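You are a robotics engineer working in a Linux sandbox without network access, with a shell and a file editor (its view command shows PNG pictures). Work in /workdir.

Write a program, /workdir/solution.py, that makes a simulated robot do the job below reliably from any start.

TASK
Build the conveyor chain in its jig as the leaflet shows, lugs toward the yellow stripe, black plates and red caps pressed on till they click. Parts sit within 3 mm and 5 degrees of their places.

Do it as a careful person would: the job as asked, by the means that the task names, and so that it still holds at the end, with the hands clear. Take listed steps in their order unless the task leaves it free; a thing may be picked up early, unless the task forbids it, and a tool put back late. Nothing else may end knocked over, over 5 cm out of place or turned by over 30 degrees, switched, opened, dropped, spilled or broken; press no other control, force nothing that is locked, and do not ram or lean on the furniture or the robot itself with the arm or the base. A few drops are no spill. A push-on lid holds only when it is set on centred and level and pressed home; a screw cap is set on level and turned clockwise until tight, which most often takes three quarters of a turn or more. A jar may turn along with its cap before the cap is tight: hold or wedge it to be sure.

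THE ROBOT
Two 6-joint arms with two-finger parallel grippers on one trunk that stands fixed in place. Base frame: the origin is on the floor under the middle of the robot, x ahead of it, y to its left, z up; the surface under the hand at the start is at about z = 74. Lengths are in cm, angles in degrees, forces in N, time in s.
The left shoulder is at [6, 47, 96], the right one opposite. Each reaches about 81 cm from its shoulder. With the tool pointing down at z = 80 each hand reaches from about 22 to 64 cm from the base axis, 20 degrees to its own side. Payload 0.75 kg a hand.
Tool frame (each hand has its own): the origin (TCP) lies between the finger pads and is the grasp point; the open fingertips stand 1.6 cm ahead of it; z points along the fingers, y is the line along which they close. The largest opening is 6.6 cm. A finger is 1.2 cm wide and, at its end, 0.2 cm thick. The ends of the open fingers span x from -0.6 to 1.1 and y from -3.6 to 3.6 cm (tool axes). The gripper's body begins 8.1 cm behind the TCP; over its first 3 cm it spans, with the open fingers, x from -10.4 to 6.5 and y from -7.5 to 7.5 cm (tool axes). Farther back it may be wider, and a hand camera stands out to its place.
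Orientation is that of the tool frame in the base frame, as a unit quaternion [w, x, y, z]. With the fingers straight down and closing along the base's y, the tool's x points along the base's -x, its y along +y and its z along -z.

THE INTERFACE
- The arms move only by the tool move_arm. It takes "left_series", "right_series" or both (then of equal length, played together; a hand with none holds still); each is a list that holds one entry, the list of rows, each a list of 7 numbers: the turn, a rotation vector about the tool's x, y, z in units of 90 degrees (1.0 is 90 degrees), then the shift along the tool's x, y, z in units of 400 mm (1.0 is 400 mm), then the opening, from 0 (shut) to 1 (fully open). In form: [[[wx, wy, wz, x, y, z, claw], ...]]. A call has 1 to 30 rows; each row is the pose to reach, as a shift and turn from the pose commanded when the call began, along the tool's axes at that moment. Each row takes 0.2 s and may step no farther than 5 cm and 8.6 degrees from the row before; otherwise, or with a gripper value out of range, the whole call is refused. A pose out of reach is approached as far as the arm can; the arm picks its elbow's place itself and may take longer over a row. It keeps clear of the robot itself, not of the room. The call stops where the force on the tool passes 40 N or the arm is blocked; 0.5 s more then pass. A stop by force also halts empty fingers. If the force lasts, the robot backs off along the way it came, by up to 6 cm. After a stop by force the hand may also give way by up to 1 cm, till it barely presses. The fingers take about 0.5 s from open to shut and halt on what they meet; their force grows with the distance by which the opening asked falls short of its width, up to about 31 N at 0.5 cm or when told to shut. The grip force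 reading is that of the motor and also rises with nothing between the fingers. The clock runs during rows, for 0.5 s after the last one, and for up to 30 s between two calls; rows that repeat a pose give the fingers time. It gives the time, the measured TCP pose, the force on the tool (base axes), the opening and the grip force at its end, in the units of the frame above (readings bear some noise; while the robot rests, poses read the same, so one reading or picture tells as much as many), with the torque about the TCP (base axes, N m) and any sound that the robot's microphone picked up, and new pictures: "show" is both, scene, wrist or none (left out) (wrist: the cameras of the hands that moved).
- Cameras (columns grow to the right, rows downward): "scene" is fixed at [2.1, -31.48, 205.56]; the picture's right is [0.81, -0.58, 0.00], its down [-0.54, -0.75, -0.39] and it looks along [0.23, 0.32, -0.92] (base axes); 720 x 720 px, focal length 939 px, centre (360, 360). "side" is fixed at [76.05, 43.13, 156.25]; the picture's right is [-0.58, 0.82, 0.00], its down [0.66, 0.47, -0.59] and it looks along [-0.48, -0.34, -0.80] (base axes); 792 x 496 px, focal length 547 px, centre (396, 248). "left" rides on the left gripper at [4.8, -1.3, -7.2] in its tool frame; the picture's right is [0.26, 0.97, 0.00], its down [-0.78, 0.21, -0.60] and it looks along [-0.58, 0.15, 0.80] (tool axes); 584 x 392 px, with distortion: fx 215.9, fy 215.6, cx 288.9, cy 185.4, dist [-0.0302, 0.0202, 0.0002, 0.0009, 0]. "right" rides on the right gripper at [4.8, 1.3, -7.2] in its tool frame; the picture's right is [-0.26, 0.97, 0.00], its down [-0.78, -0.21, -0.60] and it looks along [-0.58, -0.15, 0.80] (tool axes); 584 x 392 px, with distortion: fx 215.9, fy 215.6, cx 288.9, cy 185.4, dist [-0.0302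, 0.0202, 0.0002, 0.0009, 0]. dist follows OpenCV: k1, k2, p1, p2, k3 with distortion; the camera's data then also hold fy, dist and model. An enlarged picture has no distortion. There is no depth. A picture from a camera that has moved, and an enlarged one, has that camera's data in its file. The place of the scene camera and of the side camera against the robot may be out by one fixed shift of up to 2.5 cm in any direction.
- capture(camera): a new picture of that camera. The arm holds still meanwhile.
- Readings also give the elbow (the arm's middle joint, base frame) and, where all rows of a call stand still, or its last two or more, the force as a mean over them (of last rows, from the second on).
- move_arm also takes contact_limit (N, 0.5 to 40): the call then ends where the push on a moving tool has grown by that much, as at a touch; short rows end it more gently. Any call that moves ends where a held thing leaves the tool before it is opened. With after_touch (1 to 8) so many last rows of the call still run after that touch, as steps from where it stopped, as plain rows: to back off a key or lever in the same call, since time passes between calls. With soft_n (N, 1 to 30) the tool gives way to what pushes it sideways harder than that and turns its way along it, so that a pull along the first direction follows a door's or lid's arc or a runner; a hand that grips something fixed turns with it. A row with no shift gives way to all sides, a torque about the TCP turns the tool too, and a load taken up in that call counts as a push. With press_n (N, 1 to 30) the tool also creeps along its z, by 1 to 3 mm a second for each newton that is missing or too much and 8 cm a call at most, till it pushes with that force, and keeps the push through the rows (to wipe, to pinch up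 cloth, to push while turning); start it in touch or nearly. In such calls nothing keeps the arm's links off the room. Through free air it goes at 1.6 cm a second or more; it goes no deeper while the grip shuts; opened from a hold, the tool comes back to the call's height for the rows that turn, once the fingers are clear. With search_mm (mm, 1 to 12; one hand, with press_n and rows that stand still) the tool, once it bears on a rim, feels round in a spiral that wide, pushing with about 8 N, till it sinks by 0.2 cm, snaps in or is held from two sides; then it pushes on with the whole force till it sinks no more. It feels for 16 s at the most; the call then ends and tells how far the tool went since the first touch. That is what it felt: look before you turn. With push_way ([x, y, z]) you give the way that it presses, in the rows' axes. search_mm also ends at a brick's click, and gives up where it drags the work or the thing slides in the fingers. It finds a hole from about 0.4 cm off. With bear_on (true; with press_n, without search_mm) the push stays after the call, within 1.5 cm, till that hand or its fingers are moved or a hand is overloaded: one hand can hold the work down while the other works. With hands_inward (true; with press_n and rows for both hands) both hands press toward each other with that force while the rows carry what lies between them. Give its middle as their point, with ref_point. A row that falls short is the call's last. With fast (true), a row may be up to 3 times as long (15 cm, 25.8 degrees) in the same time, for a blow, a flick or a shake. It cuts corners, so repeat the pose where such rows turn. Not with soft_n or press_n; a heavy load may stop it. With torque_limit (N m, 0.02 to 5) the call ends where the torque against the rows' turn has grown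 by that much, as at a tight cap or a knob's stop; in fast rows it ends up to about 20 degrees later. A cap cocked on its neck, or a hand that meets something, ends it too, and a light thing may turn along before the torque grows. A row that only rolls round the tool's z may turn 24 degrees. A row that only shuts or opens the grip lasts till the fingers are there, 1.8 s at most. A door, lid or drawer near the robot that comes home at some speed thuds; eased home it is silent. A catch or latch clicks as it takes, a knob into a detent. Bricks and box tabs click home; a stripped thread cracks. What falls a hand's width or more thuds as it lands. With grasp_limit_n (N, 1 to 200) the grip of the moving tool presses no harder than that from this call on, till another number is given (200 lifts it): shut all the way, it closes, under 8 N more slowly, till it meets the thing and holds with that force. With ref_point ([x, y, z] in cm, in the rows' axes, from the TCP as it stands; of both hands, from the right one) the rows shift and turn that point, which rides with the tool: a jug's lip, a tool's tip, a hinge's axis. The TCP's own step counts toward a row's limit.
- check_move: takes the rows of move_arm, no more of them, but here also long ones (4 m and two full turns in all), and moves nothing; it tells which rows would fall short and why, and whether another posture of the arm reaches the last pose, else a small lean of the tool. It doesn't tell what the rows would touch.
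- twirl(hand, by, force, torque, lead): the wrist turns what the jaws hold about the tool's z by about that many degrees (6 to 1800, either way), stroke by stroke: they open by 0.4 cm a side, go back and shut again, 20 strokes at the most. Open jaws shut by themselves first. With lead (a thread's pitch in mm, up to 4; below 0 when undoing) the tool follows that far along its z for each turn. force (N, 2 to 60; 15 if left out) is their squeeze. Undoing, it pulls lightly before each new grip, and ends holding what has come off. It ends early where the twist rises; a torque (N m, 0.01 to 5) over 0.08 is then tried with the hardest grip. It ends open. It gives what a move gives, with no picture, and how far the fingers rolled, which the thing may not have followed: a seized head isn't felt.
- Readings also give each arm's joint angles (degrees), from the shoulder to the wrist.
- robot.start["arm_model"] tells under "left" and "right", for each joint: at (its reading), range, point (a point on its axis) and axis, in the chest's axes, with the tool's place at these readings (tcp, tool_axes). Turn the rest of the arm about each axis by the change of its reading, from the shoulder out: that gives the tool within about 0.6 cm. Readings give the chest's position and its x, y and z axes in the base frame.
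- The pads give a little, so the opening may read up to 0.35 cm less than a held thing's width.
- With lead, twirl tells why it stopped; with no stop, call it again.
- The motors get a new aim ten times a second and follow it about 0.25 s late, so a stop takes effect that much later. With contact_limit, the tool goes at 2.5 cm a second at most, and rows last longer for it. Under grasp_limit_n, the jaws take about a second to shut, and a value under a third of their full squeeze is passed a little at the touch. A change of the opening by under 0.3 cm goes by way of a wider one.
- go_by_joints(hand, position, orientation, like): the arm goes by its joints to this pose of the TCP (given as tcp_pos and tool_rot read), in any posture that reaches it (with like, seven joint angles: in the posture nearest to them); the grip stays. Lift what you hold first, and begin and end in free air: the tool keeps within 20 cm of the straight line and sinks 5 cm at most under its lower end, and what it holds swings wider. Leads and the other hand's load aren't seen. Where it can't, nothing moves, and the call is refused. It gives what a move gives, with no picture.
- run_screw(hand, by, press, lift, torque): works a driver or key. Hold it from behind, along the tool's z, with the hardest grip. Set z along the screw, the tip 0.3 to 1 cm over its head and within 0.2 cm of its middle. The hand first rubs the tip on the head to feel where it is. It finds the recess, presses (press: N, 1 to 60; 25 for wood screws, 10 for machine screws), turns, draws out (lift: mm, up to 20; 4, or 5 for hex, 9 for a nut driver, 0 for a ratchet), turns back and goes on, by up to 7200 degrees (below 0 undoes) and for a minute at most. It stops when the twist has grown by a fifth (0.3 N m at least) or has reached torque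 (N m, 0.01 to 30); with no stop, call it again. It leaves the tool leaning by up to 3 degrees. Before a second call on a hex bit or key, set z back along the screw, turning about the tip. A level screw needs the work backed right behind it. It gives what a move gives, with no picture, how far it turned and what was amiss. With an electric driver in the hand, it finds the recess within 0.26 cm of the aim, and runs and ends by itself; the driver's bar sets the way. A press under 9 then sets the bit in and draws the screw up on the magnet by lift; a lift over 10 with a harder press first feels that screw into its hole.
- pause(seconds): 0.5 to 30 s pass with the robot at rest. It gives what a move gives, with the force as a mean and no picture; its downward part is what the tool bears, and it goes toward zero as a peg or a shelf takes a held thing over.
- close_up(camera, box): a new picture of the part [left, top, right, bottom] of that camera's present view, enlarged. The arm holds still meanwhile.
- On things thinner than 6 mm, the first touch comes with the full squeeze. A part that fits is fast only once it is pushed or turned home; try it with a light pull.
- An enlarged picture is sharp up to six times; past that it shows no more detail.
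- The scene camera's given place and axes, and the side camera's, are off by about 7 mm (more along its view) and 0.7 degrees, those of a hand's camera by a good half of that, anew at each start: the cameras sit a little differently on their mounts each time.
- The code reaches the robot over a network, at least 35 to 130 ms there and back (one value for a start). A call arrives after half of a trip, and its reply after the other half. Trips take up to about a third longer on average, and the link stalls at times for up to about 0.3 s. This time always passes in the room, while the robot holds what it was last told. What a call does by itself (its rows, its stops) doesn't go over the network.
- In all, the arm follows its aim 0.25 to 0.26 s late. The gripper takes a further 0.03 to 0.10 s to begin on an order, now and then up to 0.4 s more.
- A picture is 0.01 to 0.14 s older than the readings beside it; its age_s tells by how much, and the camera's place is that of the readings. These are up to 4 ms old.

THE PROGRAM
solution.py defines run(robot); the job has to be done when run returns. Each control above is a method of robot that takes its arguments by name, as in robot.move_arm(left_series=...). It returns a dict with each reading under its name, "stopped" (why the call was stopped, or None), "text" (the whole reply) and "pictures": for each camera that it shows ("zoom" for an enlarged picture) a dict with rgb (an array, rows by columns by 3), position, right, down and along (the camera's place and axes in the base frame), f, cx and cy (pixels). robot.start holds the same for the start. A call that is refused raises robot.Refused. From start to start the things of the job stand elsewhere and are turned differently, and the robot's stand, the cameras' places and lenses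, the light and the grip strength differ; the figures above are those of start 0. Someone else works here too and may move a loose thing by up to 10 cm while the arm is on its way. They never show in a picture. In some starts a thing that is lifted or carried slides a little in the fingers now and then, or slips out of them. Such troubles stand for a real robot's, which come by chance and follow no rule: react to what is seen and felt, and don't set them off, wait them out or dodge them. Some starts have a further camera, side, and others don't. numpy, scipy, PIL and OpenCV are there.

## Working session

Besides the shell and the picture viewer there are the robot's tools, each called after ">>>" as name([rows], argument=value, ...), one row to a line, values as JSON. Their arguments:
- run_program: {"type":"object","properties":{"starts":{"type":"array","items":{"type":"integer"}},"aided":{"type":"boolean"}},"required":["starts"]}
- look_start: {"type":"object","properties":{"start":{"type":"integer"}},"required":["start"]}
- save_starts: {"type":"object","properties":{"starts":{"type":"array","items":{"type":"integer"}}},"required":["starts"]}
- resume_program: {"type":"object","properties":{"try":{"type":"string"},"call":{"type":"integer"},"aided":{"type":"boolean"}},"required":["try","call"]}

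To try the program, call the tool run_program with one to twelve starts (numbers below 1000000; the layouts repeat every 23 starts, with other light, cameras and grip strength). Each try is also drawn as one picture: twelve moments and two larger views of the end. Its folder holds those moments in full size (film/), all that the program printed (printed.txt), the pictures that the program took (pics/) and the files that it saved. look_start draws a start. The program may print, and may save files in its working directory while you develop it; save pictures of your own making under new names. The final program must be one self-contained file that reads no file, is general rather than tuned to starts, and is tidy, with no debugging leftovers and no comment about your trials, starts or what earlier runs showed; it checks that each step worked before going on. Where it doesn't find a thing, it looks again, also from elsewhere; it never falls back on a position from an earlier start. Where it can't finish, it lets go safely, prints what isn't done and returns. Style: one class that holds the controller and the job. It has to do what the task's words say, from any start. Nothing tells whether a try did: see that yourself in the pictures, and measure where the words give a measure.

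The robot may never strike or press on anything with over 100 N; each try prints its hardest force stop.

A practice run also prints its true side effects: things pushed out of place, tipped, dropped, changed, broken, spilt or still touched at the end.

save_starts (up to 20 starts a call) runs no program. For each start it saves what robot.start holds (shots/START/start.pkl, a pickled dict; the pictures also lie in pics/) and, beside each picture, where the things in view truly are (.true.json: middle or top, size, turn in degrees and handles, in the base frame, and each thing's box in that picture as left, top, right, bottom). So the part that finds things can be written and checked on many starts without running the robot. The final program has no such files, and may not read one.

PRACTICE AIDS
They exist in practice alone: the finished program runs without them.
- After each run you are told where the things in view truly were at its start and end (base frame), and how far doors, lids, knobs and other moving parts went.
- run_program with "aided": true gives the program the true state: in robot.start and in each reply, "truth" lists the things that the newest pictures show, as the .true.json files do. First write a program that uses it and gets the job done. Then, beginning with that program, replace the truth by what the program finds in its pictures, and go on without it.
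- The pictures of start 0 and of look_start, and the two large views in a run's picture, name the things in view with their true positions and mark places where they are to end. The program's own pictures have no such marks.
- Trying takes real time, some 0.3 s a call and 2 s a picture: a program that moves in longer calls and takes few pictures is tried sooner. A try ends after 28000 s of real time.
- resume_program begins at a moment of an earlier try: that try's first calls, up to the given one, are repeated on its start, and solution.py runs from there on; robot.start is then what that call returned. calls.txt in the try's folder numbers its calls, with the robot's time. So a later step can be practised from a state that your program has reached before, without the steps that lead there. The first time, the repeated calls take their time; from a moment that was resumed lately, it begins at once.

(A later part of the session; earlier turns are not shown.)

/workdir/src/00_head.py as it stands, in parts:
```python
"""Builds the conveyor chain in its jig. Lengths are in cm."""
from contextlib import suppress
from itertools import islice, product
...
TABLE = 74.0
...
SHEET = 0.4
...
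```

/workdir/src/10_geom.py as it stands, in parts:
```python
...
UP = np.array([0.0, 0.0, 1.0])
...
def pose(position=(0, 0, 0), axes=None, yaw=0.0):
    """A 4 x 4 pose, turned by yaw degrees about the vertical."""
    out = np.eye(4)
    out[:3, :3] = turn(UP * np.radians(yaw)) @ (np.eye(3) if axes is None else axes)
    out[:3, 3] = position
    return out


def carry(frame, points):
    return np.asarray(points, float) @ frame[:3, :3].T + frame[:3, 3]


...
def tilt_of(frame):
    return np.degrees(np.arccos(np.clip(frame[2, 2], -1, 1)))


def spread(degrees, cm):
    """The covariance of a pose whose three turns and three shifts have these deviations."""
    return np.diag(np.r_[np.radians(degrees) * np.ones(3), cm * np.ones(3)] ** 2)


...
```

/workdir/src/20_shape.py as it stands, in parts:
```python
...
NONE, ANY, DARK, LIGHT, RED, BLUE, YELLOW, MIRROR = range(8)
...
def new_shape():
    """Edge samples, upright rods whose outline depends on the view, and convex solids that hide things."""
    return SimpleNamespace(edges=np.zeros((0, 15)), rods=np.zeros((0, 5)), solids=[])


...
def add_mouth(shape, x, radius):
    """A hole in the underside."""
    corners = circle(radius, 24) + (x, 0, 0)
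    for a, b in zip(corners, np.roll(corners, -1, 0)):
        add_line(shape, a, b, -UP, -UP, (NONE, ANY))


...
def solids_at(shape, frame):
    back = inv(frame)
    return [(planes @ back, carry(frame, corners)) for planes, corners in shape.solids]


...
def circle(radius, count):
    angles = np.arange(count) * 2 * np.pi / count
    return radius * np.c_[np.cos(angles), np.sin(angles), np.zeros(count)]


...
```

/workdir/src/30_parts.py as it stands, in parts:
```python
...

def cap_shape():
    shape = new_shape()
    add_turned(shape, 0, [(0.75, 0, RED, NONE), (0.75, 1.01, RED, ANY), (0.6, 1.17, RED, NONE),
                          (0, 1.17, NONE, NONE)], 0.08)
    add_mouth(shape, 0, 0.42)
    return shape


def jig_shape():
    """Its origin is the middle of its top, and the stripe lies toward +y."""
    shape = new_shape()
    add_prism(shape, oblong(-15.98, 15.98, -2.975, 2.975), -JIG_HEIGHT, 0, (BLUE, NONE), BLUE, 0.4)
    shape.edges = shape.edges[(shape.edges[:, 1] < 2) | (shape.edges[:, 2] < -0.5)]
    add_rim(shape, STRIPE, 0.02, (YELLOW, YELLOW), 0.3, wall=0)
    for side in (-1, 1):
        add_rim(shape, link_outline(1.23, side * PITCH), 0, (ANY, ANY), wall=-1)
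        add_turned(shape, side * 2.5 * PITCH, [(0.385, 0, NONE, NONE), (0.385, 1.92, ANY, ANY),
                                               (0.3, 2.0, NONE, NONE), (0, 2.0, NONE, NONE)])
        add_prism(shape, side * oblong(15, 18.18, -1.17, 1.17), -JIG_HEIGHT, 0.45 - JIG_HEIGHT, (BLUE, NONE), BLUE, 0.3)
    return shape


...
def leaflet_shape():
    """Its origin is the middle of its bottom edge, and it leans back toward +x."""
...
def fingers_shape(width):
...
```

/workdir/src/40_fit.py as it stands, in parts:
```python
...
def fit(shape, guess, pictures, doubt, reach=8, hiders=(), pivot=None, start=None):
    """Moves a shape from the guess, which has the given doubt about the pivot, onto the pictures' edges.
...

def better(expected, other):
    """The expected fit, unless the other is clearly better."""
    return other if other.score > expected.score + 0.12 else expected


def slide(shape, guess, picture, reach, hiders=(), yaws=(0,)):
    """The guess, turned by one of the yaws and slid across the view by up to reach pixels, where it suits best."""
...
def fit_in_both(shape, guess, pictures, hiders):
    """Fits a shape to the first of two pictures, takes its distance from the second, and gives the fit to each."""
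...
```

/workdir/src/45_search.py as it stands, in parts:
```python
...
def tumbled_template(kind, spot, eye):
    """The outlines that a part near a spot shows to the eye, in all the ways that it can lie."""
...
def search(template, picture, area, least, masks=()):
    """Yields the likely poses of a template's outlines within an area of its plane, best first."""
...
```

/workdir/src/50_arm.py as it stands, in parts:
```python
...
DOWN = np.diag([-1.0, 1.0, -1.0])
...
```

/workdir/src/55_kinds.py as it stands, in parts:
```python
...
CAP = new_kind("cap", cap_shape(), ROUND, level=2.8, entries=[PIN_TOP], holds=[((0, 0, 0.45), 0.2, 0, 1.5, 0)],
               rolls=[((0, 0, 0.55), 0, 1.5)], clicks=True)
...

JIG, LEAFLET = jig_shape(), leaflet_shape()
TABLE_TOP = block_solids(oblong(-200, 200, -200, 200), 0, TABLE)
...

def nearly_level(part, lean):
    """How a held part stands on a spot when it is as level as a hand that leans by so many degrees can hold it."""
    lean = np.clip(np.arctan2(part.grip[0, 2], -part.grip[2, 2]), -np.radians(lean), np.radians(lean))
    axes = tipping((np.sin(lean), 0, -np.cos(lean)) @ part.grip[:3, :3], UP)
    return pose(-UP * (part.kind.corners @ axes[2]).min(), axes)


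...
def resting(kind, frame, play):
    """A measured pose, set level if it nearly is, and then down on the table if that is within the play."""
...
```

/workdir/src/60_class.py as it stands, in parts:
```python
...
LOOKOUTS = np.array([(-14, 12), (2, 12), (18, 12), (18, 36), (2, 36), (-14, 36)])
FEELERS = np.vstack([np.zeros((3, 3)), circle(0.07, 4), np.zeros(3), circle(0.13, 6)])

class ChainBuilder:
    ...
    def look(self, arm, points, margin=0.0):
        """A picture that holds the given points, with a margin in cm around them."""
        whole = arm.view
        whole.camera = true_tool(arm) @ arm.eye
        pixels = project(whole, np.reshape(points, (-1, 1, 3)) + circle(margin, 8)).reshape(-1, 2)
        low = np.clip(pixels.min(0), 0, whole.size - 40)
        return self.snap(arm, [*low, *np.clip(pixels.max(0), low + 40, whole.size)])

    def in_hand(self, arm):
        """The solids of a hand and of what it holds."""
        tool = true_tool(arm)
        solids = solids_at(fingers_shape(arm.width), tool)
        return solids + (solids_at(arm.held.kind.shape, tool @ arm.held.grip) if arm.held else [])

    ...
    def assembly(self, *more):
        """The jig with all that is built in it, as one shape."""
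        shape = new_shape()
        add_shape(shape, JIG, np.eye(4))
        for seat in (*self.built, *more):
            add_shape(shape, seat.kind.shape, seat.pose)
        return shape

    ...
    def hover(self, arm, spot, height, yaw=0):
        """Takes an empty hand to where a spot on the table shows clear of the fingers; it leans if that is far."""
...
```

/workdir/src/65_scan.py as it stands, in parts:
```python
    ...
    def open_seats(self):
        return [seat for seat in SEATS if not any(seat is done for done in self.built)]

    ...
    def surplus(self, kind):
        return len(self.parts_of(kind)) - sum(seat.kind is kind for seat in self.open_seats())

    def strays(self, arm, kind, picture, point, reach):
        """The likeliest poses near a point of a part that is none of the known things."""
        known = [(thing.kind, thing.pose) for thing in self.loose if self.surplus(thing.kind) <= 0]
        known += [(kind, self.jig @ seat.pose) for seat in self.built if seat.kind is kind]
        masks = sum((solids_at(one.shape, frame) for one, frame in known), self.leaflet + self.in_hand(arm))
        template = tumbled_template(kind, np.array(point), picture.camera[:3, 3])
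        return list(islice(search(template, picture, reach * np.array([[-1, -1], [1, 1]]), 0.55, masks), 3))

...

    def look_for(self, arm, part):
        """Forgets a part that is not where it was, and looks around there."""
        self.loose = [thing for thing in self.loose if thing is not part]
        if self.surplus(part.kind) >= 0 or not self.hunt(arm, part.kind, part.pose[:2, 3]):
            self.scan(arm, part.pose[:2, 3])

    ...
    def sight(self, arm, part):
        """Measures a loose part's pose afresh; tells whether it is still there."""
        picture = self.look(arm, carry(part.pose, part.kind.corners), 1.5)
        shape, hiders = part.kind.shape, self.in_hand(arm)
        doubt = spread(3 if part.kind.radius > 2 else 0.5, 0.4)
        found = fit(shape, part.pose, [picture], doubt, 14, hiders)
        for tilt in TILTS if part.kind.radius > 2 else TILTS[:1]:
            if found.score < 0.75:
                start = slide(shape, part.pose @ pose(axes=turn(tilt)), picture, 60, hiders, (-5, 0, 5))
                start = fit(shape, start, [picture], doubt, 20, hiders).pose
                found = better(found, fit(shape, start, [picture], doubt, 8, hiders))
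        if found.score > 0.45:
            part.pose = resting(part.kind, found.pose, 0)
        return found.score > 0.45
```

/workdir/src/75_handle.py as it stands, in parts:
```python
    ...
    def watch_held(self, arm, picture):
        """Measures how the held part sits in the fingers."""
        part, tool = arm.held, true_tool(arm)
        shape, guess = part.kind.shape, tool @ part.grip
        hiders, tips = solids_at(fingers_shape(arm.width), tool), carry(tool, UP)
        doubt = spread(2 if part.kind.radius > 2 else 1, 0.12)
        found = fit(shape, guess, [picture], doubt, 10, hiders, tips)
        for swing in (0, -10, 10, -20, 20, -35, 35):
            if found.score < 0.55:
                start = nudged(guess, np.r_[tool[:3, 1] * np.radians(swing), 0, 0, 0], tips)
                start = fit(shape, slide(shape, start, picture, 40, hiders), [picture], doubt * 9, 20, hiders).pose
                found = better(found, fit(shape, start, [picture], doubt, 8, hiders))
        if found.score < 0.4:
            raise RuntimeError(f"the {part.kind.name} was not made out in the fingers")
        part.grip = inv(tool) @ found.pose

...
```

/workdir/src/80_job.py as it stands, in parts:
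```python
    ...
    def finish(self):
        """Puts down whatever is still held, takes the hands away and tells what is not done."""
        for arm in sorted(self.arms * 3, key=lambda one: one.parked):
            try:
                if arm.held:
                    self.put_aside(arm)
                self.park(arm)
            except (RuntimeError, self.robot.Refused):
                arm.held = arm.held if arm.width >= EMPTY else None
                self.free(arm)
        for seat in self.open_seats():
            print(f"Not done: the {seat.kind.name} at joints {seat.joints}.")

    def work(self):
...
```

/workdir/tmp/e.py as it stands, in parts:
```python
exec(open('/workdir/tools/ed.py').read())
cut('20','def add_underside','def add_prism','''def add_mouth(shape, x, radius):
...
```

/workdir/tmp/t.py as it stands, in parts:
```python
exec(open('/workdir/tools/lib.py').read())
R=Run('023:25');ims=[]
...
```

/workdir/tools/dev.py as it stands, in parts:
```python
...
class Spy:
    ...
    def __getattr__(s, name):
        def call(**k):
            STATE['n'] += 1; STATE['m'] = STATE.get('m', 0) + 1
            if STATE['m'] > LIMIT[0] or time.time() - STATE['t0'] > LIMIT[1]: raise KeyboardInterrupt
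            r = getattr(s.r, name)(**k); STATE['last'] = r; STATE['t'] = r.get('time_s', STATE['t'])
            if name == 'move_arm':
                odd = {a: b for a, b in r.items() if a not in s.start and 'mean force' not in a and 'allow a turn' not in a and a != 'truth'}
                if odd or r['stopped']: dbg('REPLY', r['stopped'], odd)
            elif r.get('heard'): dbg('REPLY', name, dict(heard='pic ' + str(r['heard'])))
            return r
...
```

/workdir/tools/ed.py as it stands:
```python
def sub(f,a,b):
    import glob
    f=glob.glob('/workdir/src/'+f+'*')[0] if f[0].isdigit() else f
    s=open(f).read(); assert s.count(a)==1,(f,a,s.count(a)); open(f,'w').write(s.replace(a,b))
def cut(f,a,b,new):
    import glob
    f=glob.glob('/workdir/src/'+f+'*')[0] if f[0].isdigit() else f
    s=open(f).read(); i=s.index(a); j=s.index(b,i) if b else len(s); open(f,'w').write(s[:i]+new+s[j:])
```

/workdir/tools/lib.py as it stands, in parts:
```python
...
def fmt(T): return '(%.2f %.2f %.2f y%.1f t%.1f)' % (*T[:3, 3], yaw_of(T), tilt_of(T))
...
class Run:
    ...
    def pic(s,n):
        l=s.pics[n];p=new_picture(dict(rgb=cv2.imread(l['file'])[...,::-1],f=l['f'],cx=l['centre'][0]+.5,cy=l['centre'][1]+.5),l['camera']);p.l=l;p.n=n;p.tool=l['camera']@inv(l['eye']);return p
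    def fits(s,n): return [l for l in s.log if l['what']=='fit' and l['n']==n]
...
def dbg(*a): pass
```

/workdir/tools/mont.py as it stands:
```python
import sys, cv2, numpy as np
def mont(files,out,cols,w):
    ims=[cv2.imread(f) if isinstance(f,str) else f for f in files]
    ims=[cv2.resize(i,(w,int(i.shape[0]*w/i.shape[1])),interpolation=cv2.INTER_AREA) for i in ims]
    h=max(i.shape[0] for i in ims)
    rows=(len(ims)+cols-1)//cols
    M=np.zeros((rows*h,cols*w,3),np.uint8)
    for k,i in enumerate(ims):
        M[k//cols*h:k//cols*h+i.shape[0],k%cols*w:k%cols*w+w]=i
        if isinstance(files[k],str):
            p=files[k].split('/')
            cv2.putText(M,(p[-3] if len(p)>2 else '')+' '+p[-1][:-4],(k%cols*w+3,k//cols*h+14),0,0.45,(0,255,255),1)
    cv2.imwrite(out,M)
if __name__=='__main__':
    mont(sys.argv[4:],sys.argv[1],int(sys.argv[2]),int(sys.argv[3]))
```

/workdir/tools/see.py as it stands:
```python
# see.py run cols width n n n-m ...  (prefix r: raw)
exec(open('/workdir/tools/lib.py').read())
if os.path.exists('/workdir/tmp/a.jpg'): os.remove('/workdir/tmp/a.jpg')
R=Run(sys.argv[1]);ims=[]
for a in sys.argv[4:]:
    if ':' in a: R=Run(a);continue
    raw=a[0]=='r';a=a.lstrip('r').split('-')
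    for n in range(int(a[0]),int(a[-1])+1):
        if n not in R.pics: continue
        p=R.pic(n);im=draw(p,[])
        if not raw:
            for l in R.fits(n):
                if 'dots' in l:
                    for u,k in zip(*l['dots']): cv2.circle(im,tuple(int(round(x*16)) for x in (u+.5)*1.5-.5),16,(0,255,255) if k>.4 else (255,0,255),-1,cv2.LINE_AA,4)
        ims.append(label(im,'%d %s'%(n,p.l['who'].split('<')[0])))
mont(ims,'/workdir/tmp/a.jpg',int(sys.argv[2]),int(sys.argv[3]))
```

```bash
cd /workdir && ./sm 024:28 960 1150; W=150 ./lg 024:28 985 1030 'fit_in_both|identify|miss|locate' | head -50; ./sm 024:28 1150 9999 | tail -c 700
```

```text
start28: ok | C2 l973 {988 drop} 989:thud !990:C slipped out of fingers! {1000 found (29.95 24.74 74.15 y-119.9 t0.3)} l1000 e13 !1107:C did not go on! l1115
[985] REPLY None {'stops so far': '1, the hardest at 40 N'}
[985] l set_opening<pick<advance 1 (32.96 -4.46 75.85 y140.1 t7.9) lag [ 0.1 -0.1 0.7 -0.3 -0.5 0.3] F [1.4, -3.3, 3.3] w 1.4
[986] REPLY None {'stops so far': '1, the hardest at 40 N'}
[986] l move<pick<advance 3 (32.92 -4.36 78.56 y140.1 t7.8) lag [-0.1 -1.6 -0.3 0. -0.2 -0. ] F [-0.2, -1.1, -3.4] w 1.4
[987] fit cap watch_held<look_at_held<pick s=0.77 n=73 (33.16 -4.34 76.71 y139.8 t1.0) <1.0 -0.3 -0.0 | -0.04 0.04 0.05>
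[988] REPLY None {'stops so far': '1, the hardest at 40 N'}
[988] l swing<travel<insert 10 (37.27 15.90 85.12 y-167.3 t7.9) lag [-0.1 -0.4 0.1 0. -0.2 -0.4] F [3.6, -4.6, -1.4] w 1.4
[988] NOTE drop
[989] REPLY None {'heard': 'thud', 'stops so far': '1, the hardest at 40 N'}
[989] l insert<advance<step 1 (37.26 15.89 85.09 y-167.2 t7.9) lag [-0.1 -0.4 0. 0.1 -0.1 -0.4] F [-0.6, -0.1, -0.3] w 6.6
[990] REPLY None {'stops so far': '1, the hardest at 40 N'}
[990] l set_opening<insert<advance 1 (37.25 15.89 85.10 y-167.2 t7.8) lag [-0.1 -0.4 0.1 0.2 -0.1 -0.5] F [0.4, -0.2, 1.2] w 0.0
[990] TROUBLE the cap slipped out of the fingers
[991] REPLY None {'stops so far': '1, the hardest at 40 N'}
[991] l set_opening<let_go<recover 1 (37.25 15.89 85.10 y-167.2 t7.8) lag [-0.1 -0.4 0.1 0.2 -0.1 -0.5] F [0.6, -0.5, 0.6] w 0.81
[992] REPLY None {'stops so far': '1, the hardest at 40 N'}
[992] l free<recover<step 3 (37.08 16.23 86.99 y-166.6 t7.4) lag [-0.2 -1. -0.3 -0.1 -0.4 0.5] F [0.3, 0.6, -3.3] w 0.81
[993] REPLY None {'stops so far': '1, the hardest at 40 N'}
[993] l free<recover<step 3 (37.06 16.20 89.37 y-166.9 t7.5) lag [-0.1 -1. -0.5 -0.3 -0.2 0.4] F [0.1, -0.1, -3.8] w 0.81
[994] REPLY None {'stops so far': '1, the hardest at 40 N'}
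[994] l swing<travel<hover 23 (32.42 16.06 106.27 y-0.2 t0.5) lag [ 0. -0.8 -0.8 -0.1 0.2 -0.4] F [-0.5, -0.8, -3.4] w 0.81
[995] REPLY None {'stops so far': '1, the hardest at 40 N'}
[995] l set_opening<hover<hunt 1 (32.39 16.12 106.37 y0.2 t0.4) lag [-0. -0.8 -0.6 -0.1 -0.2 -0.1] F [0.0, -0.7, -3.3] w 6.6
[997] REPLY None {'stops so far': '1, the hardest at 40 N'}
[997] l swing<travel<hover 5 (31.41 19.86 89.13 y0.4 t0.3) lag [-0. 0.4 0.6 0.1 -0.5 0.4] F [0.2, -0.8, 2.2] w 6.6
[999] REPLY None {'stops so far': '1, the hardest at 40 N'}
[999] l swing<travel<hover 3 (31.42 29.78 89.44 y0.3 t0.9) lag [-0.1 -0.7 0.6 0.3 -0.4 0.1] F [4.6, -2.6, 0.6] w 6.6
[1000] try 0.56 0.33 112 111 (30.06 25.06 74.28 y-26.7 t36.1)
[1000] try 0.59 0.32 110 113 (30.13 25.29 74.04 y-15.0 t29.6)
[1000] try 0.86 0.88 112 111 (29.96 24.77 74.12 y-30.3 t0.3)
[1000] try 0.88 0.86 111 112 (29.95 24.74 74.15 y-119.9 t0.3)
[1000] try 0.88 0.86 111 112 (29.95 24.74 74.15 y-119.9 t0.3)
[1000] NOTE found (29.95 24.74 74.15 y-119.9 t0.3)
[1000] PLAN cap [2] left cost 0.5 (29.95 24.74 74.00 y-119.9 t0.0) tool (30.10 24.61 75.85 y-39.9 t8.0) w 1.5 1.6 True (41.55 14.20 78.80 y-87.3 t0.0)
[1001] REPLY None {'stops so far': '1, the hardest at 40 N'}
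[1001] l swing<travel<approach 7 (30.04 24.52 83.10 y-39.6 t7.9) lag [ 0.1 0.5 0.8 0.1 -0.8 0.2] F [0.5, -0.8, 1.9] w 6.6
[1002] fit cap sight<approach<advance s=0.87 n=110 (29.98 24.77 74.13 y-119.9 t0.1) <0.0 -0.1 0.0 | 0.03 0.03 0.13>
[1003] REPLY None {'stops so far': '1, the hardest at 40 N'}
[1003] l land<settle<pick 8 (30.00 24.55 77.98 y-40.0 t7.9) lag [ 0.4 0.5 0.6 -0.3 -0.7 0.4] F [1.6, -1.0, 2.3] w 6.6
[1004] fit cap sight<pick<advance s=0.86 n=110 (30.00 24.78 74.18 y-119.9 t0.1) <0.1 -0.0 -0.0 | 0.01 0.01 0.05>
[1005] REPLY None {'stops so far': '1, the hardest at 40 N'}
[1005] l set_opening<pick<advance 1 (30.01 24.60 77.94 y-39.7 t7.9) lag [ 0.2 0.5 0.5 -0. -0.6 0.2] F [1.0, -0.7, 3.2] w 3.1
[1006] REPLY None {'stops so far': '1, the hardest at 40 N'}
[1006] l land<settle<pick 6 (30.21 24.62 77.25 y-39.8 t7.5) lag [ 0.2 0.5 0.4 -0.1 0. 0.1] F [0.5, -1.2, 2.3] w 3.1
[1007] REPLY None {'stops so far': '1, the hardest at 40 N'}
[1007] l land<pick<advance 9 (30.09 24.69 75.97 y-39.7 t8.0) lag [ 0.3 0.4 0.3 -0.2 -0.2 0.4] F [0.9, -1.7, 1.9] w 3.1
[1008] REPLY None {'stops so far': '1, the hardest at 40 N'}
[1008] l set_opening<pick<advance 1 (30.06 24.68 75.93 y-39.8 t8.0) lag [ 0.3 0.4 0.3 -0.2 -0.1 0.4] F [0.7, -0.4, 4.3] w 1.38
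[1009] REPLY None {'stops so far': '1, the hardest at 40 N'}
[1009] l move<pick<advance 2 (30.22 24.60 78.62 y-39.6 t7.9) lag [-0. -1.3 0.1 0.2 -0.2 -0.3] F [0.2, 0.0, -3.9] w 1.38
start28: e13 !1239:C did not go on! | C2 l1247 e13 !1360:C did not go on! l1368 e13 !1488:C did not go on! l1496 e13 !1605:C did not go on! l1614 e13 !1725:C did not go on! l1733 e13 !1849:C did not go on! l1858 e13 !1976:C did not go on! l1985 e13 !2107:C did not go on! l2115 e13 !2239:C did not go on! l2248 e13 !2361:C did not go on! l2369 e13 !2479:C did not go on! l2488 {2497 found (49.39 24.73 74.81 y142.8 t90.7)} l2497 ok {2536 tamp [0.01 0.04 0.27]} | C3 r2544 ok | C4 l2584> {2611 found (32.58 26.95 74.06 y-119.6 t2.7)} l2611 ok
```

```bash
cd /workdir && sed -i "s/ and a != 'truth'}/ and a not in ('truth', 'stops so far')}/" tools/dev.py && python3 tools/see.py 024:28 4 380 r998 r1000 r1002 r1004 r975 r977 r979 1002 1010
```

```text
(no output)
```

View /workdir/tmp/a.jpg

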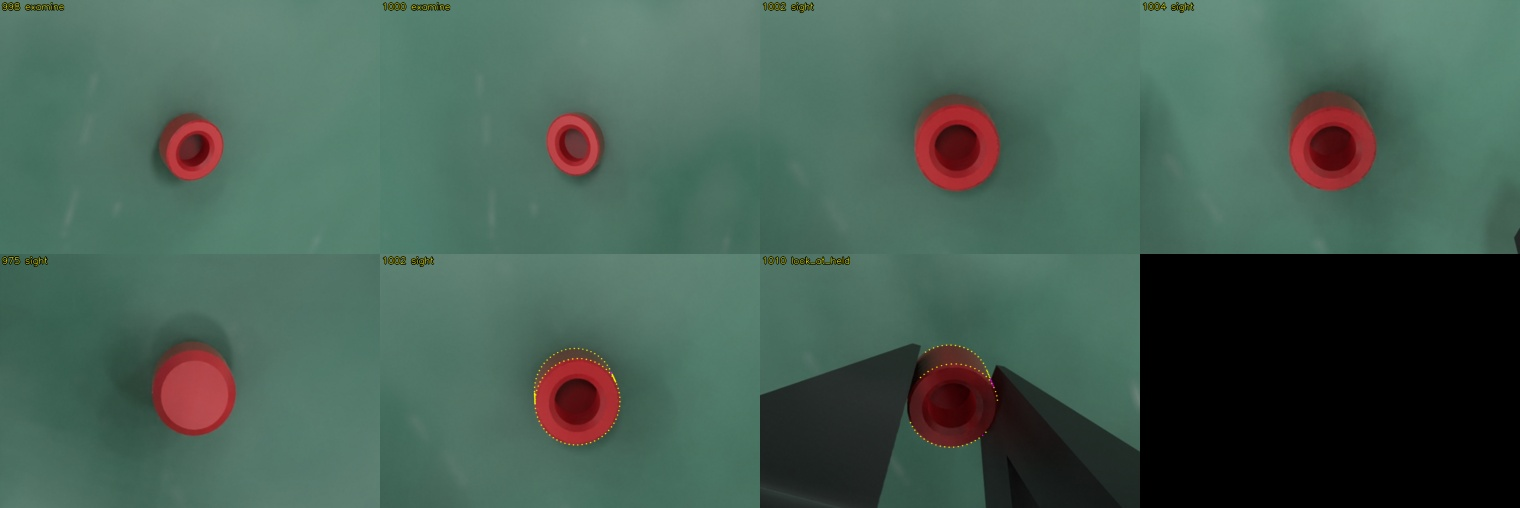

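```bash
cd /workdir && ls runs | tr '\n' ' ' | tail -c 900; df -h . | tail -1; python3 - <<'E'
exec(open('tools/lib.py').read())
FL=pose(UP*CAP.height,DOWN)
M=new_shape(); add_mouth(M,0,0.42)
for d in sorted(glob.glob('runs/02[034]_*')):
    name=d[5:].replace('_start',':')
    try: R=Run(name)
    except Exception as e: continue
    out=[]
    for n,l in R.pics.items():
        if l['who'].startswith('sight'):
            F=[f for f in R.fits(n) if f['name']=='cap']
            if F and F[-1]['score']>.45:
                p=R.pic(n);f=max(F,key=lambda f:f['score']);hid=solids_at(fingers_shape(l['width']),p.tool)
                a=fit(CAP.shape,f['pose'],[p],spread(.5,.4),8,hid); b=fit(CAP.shape,f['pose']@FL,[p],spread(.5,.4),8,hid)
                m=fit(M,b.pose,[p],spread(.5,.1),6,hid)
                out.append('%d:%.0f/%.0f/%.1f'%(n,(a.score-.4)*a.count,(b.score-.4)*b.count,m.score))
    if out: print(name,' '.join(out[:12]))
E
```

```text
002_start0 003_start0 004_start0 005_start23 005_start46 005_start69 006_start13 007_start0 007_start1 007_start2 007_start3 007_start4 007_start5 007_start6 007_start7 007_start8 007_start9 008_start1 009_start9 010_start0 011_start0 012_start0 013_start0 014_start3 015_start0 016_start0 017_start1 018_start1 018_start2 018_start3 018_start4 018_start5 018_start6 018_start7 018_start8 019_start10 020_start10 020_start11 020_start12 020_start13 020_start14 020_start15 020_start16 020_start17 020_start18 020_start19 020_start24 020_start9 021_start11 021_start13 021_start16 022_start25 023_start25 024_start26 024_start27 024_start28 024_start29 024_start30 024_start31 /dev/vda        252G  5.0G   77G   7% /
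020:10 735:52/31/0.0 737:54/32/0.0 769:52/29/0.0 773:45/23/0.0 801:56/33/0.0 804:55/31/0.0 827:56/35/0.0 831:54/35/0.0
020:11 983:38/23/0.0 986:38/23/0.0 1035:56/34/0.0 1038:55/30/0.1 1065:52/33/0.0 1067:51/34/0.0 1097:57/34/0.0 1100:54/33/0.0
020:12 661:52/29/0.0 663:49/27/0.2 692:38/24/0.0 695:36/23/0.0 720:34/17/0.0 723:38/21/0.0 750:55/31/0.0 752:56/34/0.2
020:13 738:51/35/0.0 740:51/35/0.0 790:56/31/0.1 792:52/20/0.1 816:54/35/0.0 818:54/35/0.0 847:57/33/0.0 850:54/29/0.1
020:14 728:50/29/0.0 731:51/29/0.1 757:54/31/0.1 759:50/18/0.1 795:54/31/0.1 798:49/26/0.1 849:52/27/0.1 851:51/8/0.1 867:52/30/0.0 869:51/29/0.1
020:15 684:53/33/0.0 687:53/33/0.0 712:49/32/0.0 715:53/36/0.0 740:50/33/0.0 742:49/35/0.0 766:52/30/0.0 768:51/23/0.1
020:16 641:49/27/0.0 643:49/27/0.0 671:52/31/0.0 674:48/26/0.0 702:52/30/0.0 706:50/27/0.2 732:51/30/0.0 735:51/29/0.0
020:18 613:52/29/0.0 617:49/25/0.0 640:53/31/0.0 642:54/31/0.0 673:37/23/0.0 675:38/19/0.0 704:51/31/0.0 706:51/32/0.0
020:24 728:43/24/0.0 731:46/24/0.0 755:58/33/0.1 758:54/22/0.1 782:51/29/0.0 784:51/29/0.0 815:54/33/0.0 818:54/34/0.0
024:28 942:54/34/0.0 945:55/34/0.0 975:53/33/0.0 978:53/33/0.0 1002:52/43/0.7 1004:49/39/0.8 1119:53/46/0.7 1122:54/43/0.8 1251:54/44/0.7 1253:52/40/0.8 1372:56/47/0.7 1375:55/44/0.8
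```

```bash
cd /workdir && ./sm 024:30 1000 1120; ./sm 024:31 820 900;  W=150 ./lg 024:30 1020 1050 | grep -E 'try|NOTE|PLAN' | awk '$3>0.4 || /NOTE|PLAN/'; W=150 ./lg 024:31 835 850 | grep -E 'try|NOTE|PLAN' | awk '$3>0.4 || /NOTE|PLAN/'; python3 tools/see.py 024:30 4 380 r1020-1026 r1036-1044 024:31 r838-847
```

```text
start30: {1014 drop} !1016:L slipped out of fingers! {1026 found (42.60 18.55 76.50 y-97.4 t78.3)} | L1 l1026>(41) {1034 found (42.49 19.10 77.00 y-96.9 t78.6)} l1034>(54) l1036> {1044 found (40.97 8.37 78.44 y89.9 t175.5)} l1044>(13) !1055:fingers missed L! l1057>(17) !1071:fingers missed L! l1073>(17) !1084:fingers missed L! l1086>(18) !1098:fingers missed L! l1100>(21) !1112:fingers missed L! l1114>(20)
start31: {831 drop} !833:L slipped out of fingers! {847 found (40.98 17.46 78.46 y91.5 t175.4)} | L1 l847>(12) !858:fingers missed L! l860>(12) !874:fingers missed L! l876>(16) !887:fingers missed L! l889>(16)
[1026] try 0.55 0.41 144 111 (44.42 17.46 75.84 y146.9 t104.4)
[1026] try 0.65 0.58 137 133 (45.41 19.16 71.96 y127.9 t104.6)
[1026] try 0.61 0.61 205 195 (41.01 18.48 78.42 y90.0 t176.0)
[1026] try 0.57 0.54 228 226 (40.98 18.44 78.57 y90.1 t163.5)
[1026] try 0.56 0.53 144 142 (44.07 17.77 77.20 y116.7 t104.4)
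[1026] try 0.76 0.79 138 203 (42.60 18.55 76.50 y-97.4 t78.3)
[1026] try 0.56 0.52 137 138 (44.37 20.62 75.92 y105.8 t103.9)
[1026] try 0.56 0.72 137 203 (44.06 16.78 77.17 y70.0 t103.8)
[1026] try 0.61 0.61 195 205 (40.99 18.50 78.46 y89.9 t176.0)
[1026] try 0.74 0.55 243 85 (43.84 16.97 76.39 y48.3 t103.6)
[1026] NOTE found (42.60 18.55 76.50 y-97.4 t78.3)
[1026] PLAN lug plate [1, 2] left cost 40.8 (42.60 18.55 76.50 y-97.4 t78.3) tool (43.93 18.16 76.14 y-5.4 t32.2) w 2.76 1.6 False False
[1034] try 0.56 0.42 144 111 (44.36 17.81 75.99 y149.0 t103.9)
[1034] try 0.64 0.50 137 141 (44.98 18.74 73.48 y78.0 t104.0)
[1034] try 0.43 0.35 238 214 (40.88 18.80 79.68 y87.1 t159.3)
[1034] try 0.57 0.52 228 225 (40.98 18.47 78.50 y90.3 t163.3)
[1034] try 0.78 0.78 137 203 (42.49 19.10 77.00 y-96.9 t78.6)
[1034] try 0.72 0.38 243 101 (43.29 15.10 78.74 y-101.7 t76.2)
[1034] try 0.54 0.64 128 134 (45.13 19.50 72.68 y103.4 t104.0)
[1034] try 0.56 0.64 137 138 (45.28 21.02 71.98 y105.8 t103.4)
[1034] try 0.57 0.71 137 202 (44.05 16.80 77.22 y71.8 t103.3)
[1034] try 0.52 0.57 225 228 (40.95 18.53 78.61 y89.6 t163.4)
[1034] try 0.73 0.71 138 124 (42.32 18.03 77.88 y-87.1 t79.1)
[1034] try 0.52 0.59 127 109 (44.09 21.26 75.33 y-138.6 t76.8)
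[1034] NOTE found (42.49 19.10 77.00 y-96.9 t78.6)
[1034] PLAN lug plate [1, 2] left cost 53.7 (42.49 19.10 77.00 y-96.9 t78.6) tool (43.59 18.73 76.61 y0.1 t33.8) w 2.76 1.6 False False
[1036] PLAN lug plate [1, 2] left cost 5.6 (42.00 19.01 79.10 y-103.9 t67.8) tool (44.22 18.37 78.94 y-26.7 t38.2) w 2.76 1.6 False False
[1044] try 0.54 0.71 137 245 (43.10 6.93 80.25 y123.3 t106.5)
[1044] try 0.63 0.60 231 186 (40.98 8.32 78.42 y90.2 t175.4)
[1044] try 0.63 0.60 231 186 (40.97 8.32 78.42 y90.2 t175.5)
[1044] try 0.47 0.73 122 200 (42.33 8.05 77.33 y-95.2 t76.8)
[1044] try 0.60 0.63 186 231 (40.97 8.37 78.44 y89.9 t175.5)
[1044] NOTE found (40.97 8.37 78.44 y89.9 t175.5)
[1044] PLAN lug plate [1, 2] left cost 13.3 (40.97 8.37 78.44 y89.9 t175.5) tool (43.40 8.36 78.85 y179.9 t15.5) w 2.76 0.7 False False
[843] try 0.74 0.72 234 221 (50.25 8.45 74.40 y33.8 t179.2)
[843] try 0.67 0.11 243 91 (44.52 7.80 71.40 y-90.3 t88.8)
[843] try 0.42 0.12 144 66 (44.21 8.43 77.68 y-91.3 t86.3)
[843] try 0.74 0.72 234 221 (50.25 8.45 74.40 y33.8 t179.2)
[843] try 0.42 0.11 137 67 (44.24 8.15 77.26 y-90.9 t86.1)
[843] try 0.48 0.12 115 79 (44.10 10.20 79.21 y-93.0 t87.1)
[843] try 0.72 0.74 221 234 (50.25 8.43 74.43 y33.7 t179.1)
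[843] try 0.49 0.18 133 243 (49.62 8.99 73.09 y49.7 t105.3)
[843] try 0.70 0.09 246 223 (49.54 10.48 77.79 y4.3 t105.3)
[847] try 0.61 0.55 137 132 (45.03 16.24 73.62 y109.6 t105.4)
[847] try 0.64 0.51 137 137 (44.91 17.18 73.95 y79.7 t105.4)
[847] try 0.44 0.40 220 237 (41.02 17.77 77.12 y92.9 t157.3)
[847] try 0.60 0.54 228 228 (40.92 17.45 78.54 y91.6 t164.4)
[847] try 0.58 0.30 128 200 (44.47 15.85 74.19 y-92.7 t74.6)
[847] try 0.70 0.72 243 200 (43.16 17.41 73.74 y-92.8 t78.5)
[847] try 0.50 0.71 141 203 (44.89 18.88 73.61 y102.9 t104.3)
[847] try 0.67 0.64 201 205 (40.98 17.46 78.46 y91.5 t175.4)
[847] try 0.53 0.61 228 214 (40.95 17.48 78.59 y91.2 t164.4)
[847] try 0.56 0.71 137 200 (44.81 19.07 73.90 y101.5 t104.1)
[847] NOTE found (40.98 17.46 78.46 y91.5 t175.4)
[847] PLAN lug plate [1, 2] left cost 12.3 (40.98 17.46 78.46 y91.5 t175.4) tool (43.82 17.54 78.69 y-178.6 t35.4) w 2.76 0.7 False False
```

View /workdir/tmp/a.jpg

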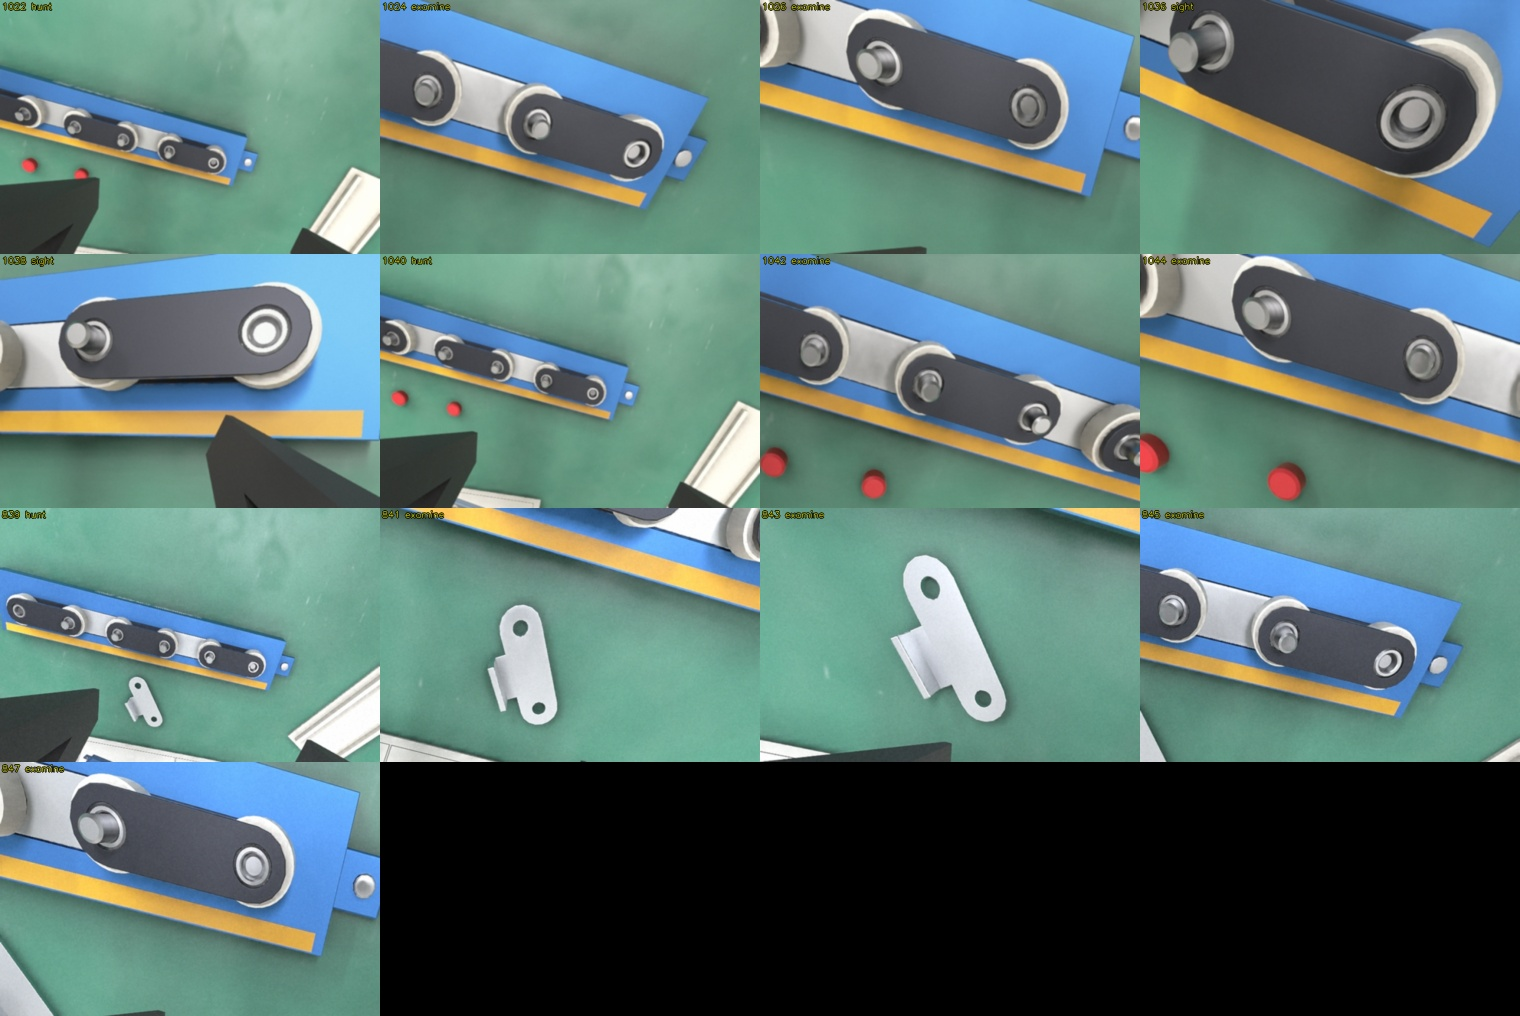

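```bash
cd /workdir && grep -h ENTRY runs/02[34]_*/log.txt | grep -v 'cap \[2\]' | sed -E 's/.*ENTRY ([a-z]+).* ([0-9]+) h=.*/\1 \2/' | sort | uniq -c | tr '\n' ';' ; cat tools/exam.py; python3 - <<'E'
exec(open('/workdir/tools/ed.py').read())
sub('30','''def jig_shape():''','''def bore_shape():
    shape = new_shape()
    add_mouth(shape, 0, 0.42)
    return shape


def jig_shape():''')
sub('30','''def cap_shape():
    shape = new_shape()
''','''def cap_shape():
    shape = bore_shape()
''')
sub('30','''                          (0, 1.17, NONE, NONE)], 0.08)
    add_mouth(shape, 0, 0.42)
''','''                          (0, 1.17, NONE, NONE)], 0.08)
''')
sub('55','JIG, LEAFLET = jig_shape(), leaflet_shape()','JIG, LEAFLET, BORE = jig_shape(), leaflet_shape(), bore_shape()')
sub('55','''def nearly_level(''','''def turned_over(kind, frame):
    """The pose at which a part shows much the same outline with its other side up."""
    return frame @ pose(UP * (SHEET if kind.radius > 2 else kind.height), DOWN)


def nearly_level(''')
sub('40','''def better(expected''','''def merit(found):
    """By how many samples a fit has more edges than chance would give it."""
    return (found.score - 0.4) * found.count


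def better(expected''')
cut('65','    def strays(','    def look_for(','''    def strays(self, arm, kind, picture, point, reach, count):
        """The likeliest poses near a point of a part that is none of the known things."""
        known = [(thing.kind, thing.pose) for thing in self.loose if self.surplus(thing.kind) <= 0]
        known += [(kind, self.jig @ seat.pose) for seat in self.built if seat.kind is kind]
        masks = sum((solids_at(one.shape, frame) for one, frame in known), self.leaflet + self.in_hand(arm))
        template = tumbled_template(kind, np.array(point), picture.camera[:3, 3])
        return list(islice(search(template, picture, reach * np.array([[-1, -1], [1, 1]]), 0.55, masks), count))

    def support(self, kind, found, picture, hiders):
        """The merit of a part's fit, less that of the chain's edges that show where the part would hide them."""
        whole = fit(self.assembly(), self.jig, [picture], spread(0.5, 0.15), 12, hiders)
        hiders = hiders + solids_at(kind.shape, found.pose)
        rest = fit(self.assembly(), whole.pose, [picture], spread(0.01, 0.001), 3, hiders)
        return merit(found) - max(merit(whole) - merit(rest), 0)

    def examine(self, arm, kind, point):
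        """Looks from two sides at what may be a part in any pose; notes it and tells so if both pictures agree."""
        pictures, hiders = [], []
        for aside in (-5, 5):
            self.hover(arm, point[:2] + (2, aside), 15)
            pictures.append(self.look(arm, point, kind.radius + 2.5))
            hiders.append(self.in_hand(arm))
        best, frame = 0, None
        for way, height in product((1, -1), (1, 4)):
            views = pictures[::way], hiders[::way]
            guesses = self.strays(arm, kind, views[0][0], (*point[:2], TABLE + height), 3, 3)
            for guess in guesses + [turned_over(kind, guess) for guess in guesses[:1]]:
                fits = fit_in_both(kind.shape, guess, *views)
                lowest = carry(fits[0].pose, kind.corners)[:, 2].min() - TABLE
                dbg('  try %.2f %.2f' % (fits[0].score, fits[1].score), fits[0].count, fits[1].count, fmt(fits[0].pose))
                if min(map(merit, fits)) > best and -0.7 < lowest < 6 and tilt_of(fits[0].pose) < kind.tips + 10:
                    worth = min(self.support(kind, *view) for view in zip(fits, *views))
                    dbg('  support %.0f %.0f' % (min(map(merit, fits)), worth))
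                    if worth > best:
                        best, frame = worth, fits[0].pose
        if best:
            dbg('NOTE found', fmt(frame))
            self.loose.append(SimpleNamespace(kind=kind, pose=resting(kind, frame, 0.3), misses=[]))
        return best > 0

    def hunt(self, arm, kind, spot):
        """Looks around a spot for a part that may lie tipped over or on other things; tells whether it was found."""
        self.hover(arm, spot, 32)
        point = (*spot, TABLE + 2)
        guesses = self.strays(arm, kind, self.look(arm, point, 17), point, 13, 4)
        return any(self.examine(arm, kind, carry(guess, kind.middle)) for guess in guesses)

''')
sub('65','''        if found.score > 0.45:
            part.pose = resting(part.kind, found.pose, 0)
''','''        other = turned_over(part.kind, found.pose)
        if part.kind is CAP and fit(BORE, other, [picture], spread(0.5, 0.1), 8, hiders).score > 0.45:
            found.pose = other
        if found.score > 0.45:
            part.pose = resting(part.kind, found.pose, 0)
''')
sub('60','FEELERS = np.vstack([np.zeros((3, 3)), circle(0.07, 4), np.zeros(3), circle(0.13, 6)])','FEELERS = np.vstack([np.zeros((3, 3)), circle(0.11, 4)])')
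sub('75','slide(shape, start, picture, 40, hiders), [picture]','slide(shape, start, picture, 40, hiders), [picture]')
sub('75','''                start = fit(shape, slide(shape, start, picture, 40, hiders), [picture], doubt * 9, 20, hiders).pose
''','''                start = slide(shape, start, picture, 40, hiders, (-8, 0, 8))
                start = fit(shape, start, [picture], doubt * 9, 20, hiders).pose
''')
sub('80','''        for seat in self.open_seats():
            print(f"Not done: the {seat.kind.name} at joints {seat.joints}.")
''','''        missing = Counter(seat.kind.name for seat in self.open_seats())
        if missing:
            print("Not done. Still to be fitted:", ", ".join(f"{count} x {name}" for name, count in missing.items()))
''')
sub('00','from contextlib','from collections import Counter\nfrom contextlib')
E
```

```text
     18 black 0;     22 bush 0;      3 cap 0;      2 lug 0;     12 pin 0;      1 pin 1;      1 pin 2;     57 roller 0;# exam.py RUN:start n kind : redo examine on the pictures n-2, n
exec(open('/workdir/tools/lib.py').read())
def exam(r,n,show=3):
    global dbg
    R=Run(r);job=job_at(r,n);arm=next(a for a in job.arms if a.side==R.pics[n]['side']);arm.held=None
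    kind=KIND[R.fits(n)[0]['name']];N=[k for k in R.pics if k<=n][-2:];P=[R.pic(k) for k in N];cur=[]
    rays=[(p.camera[:3,3],unit(p.camera[:3,:3]@np.r_[p.size/2-p.centre,p.f])) for p in P]
    A=[np.eye(3)-np.outer(d,d) for _,d in rays];point=np.linalg.solve(sum(A),sum(a@e for a,(e,_) in zip(A,rays)))
    job.loose=[t for t in job.loose if t.kind is not kind]
    job.hover=lambda *a:cur.append(P[len(cur)]);job.look=lambda *a:cur[-1];job.in_hand=lambda a:solids_at(fingers_shape(6.6),cur[-1].tool)
    out=[];dbg=lambda *a:out.append(' '.join(map(str,a)));t0=time.time();job.examine(arm,kind,point)
    print(r,n,kind.name,'%.0fs'%(time.time()-t0),*sorted(out)[::-1][:show])
if __name__=='__main__':
    for a in sys.argv[1:]:
        if ':' in a: r=a
        else: exam(r,int(a))
```

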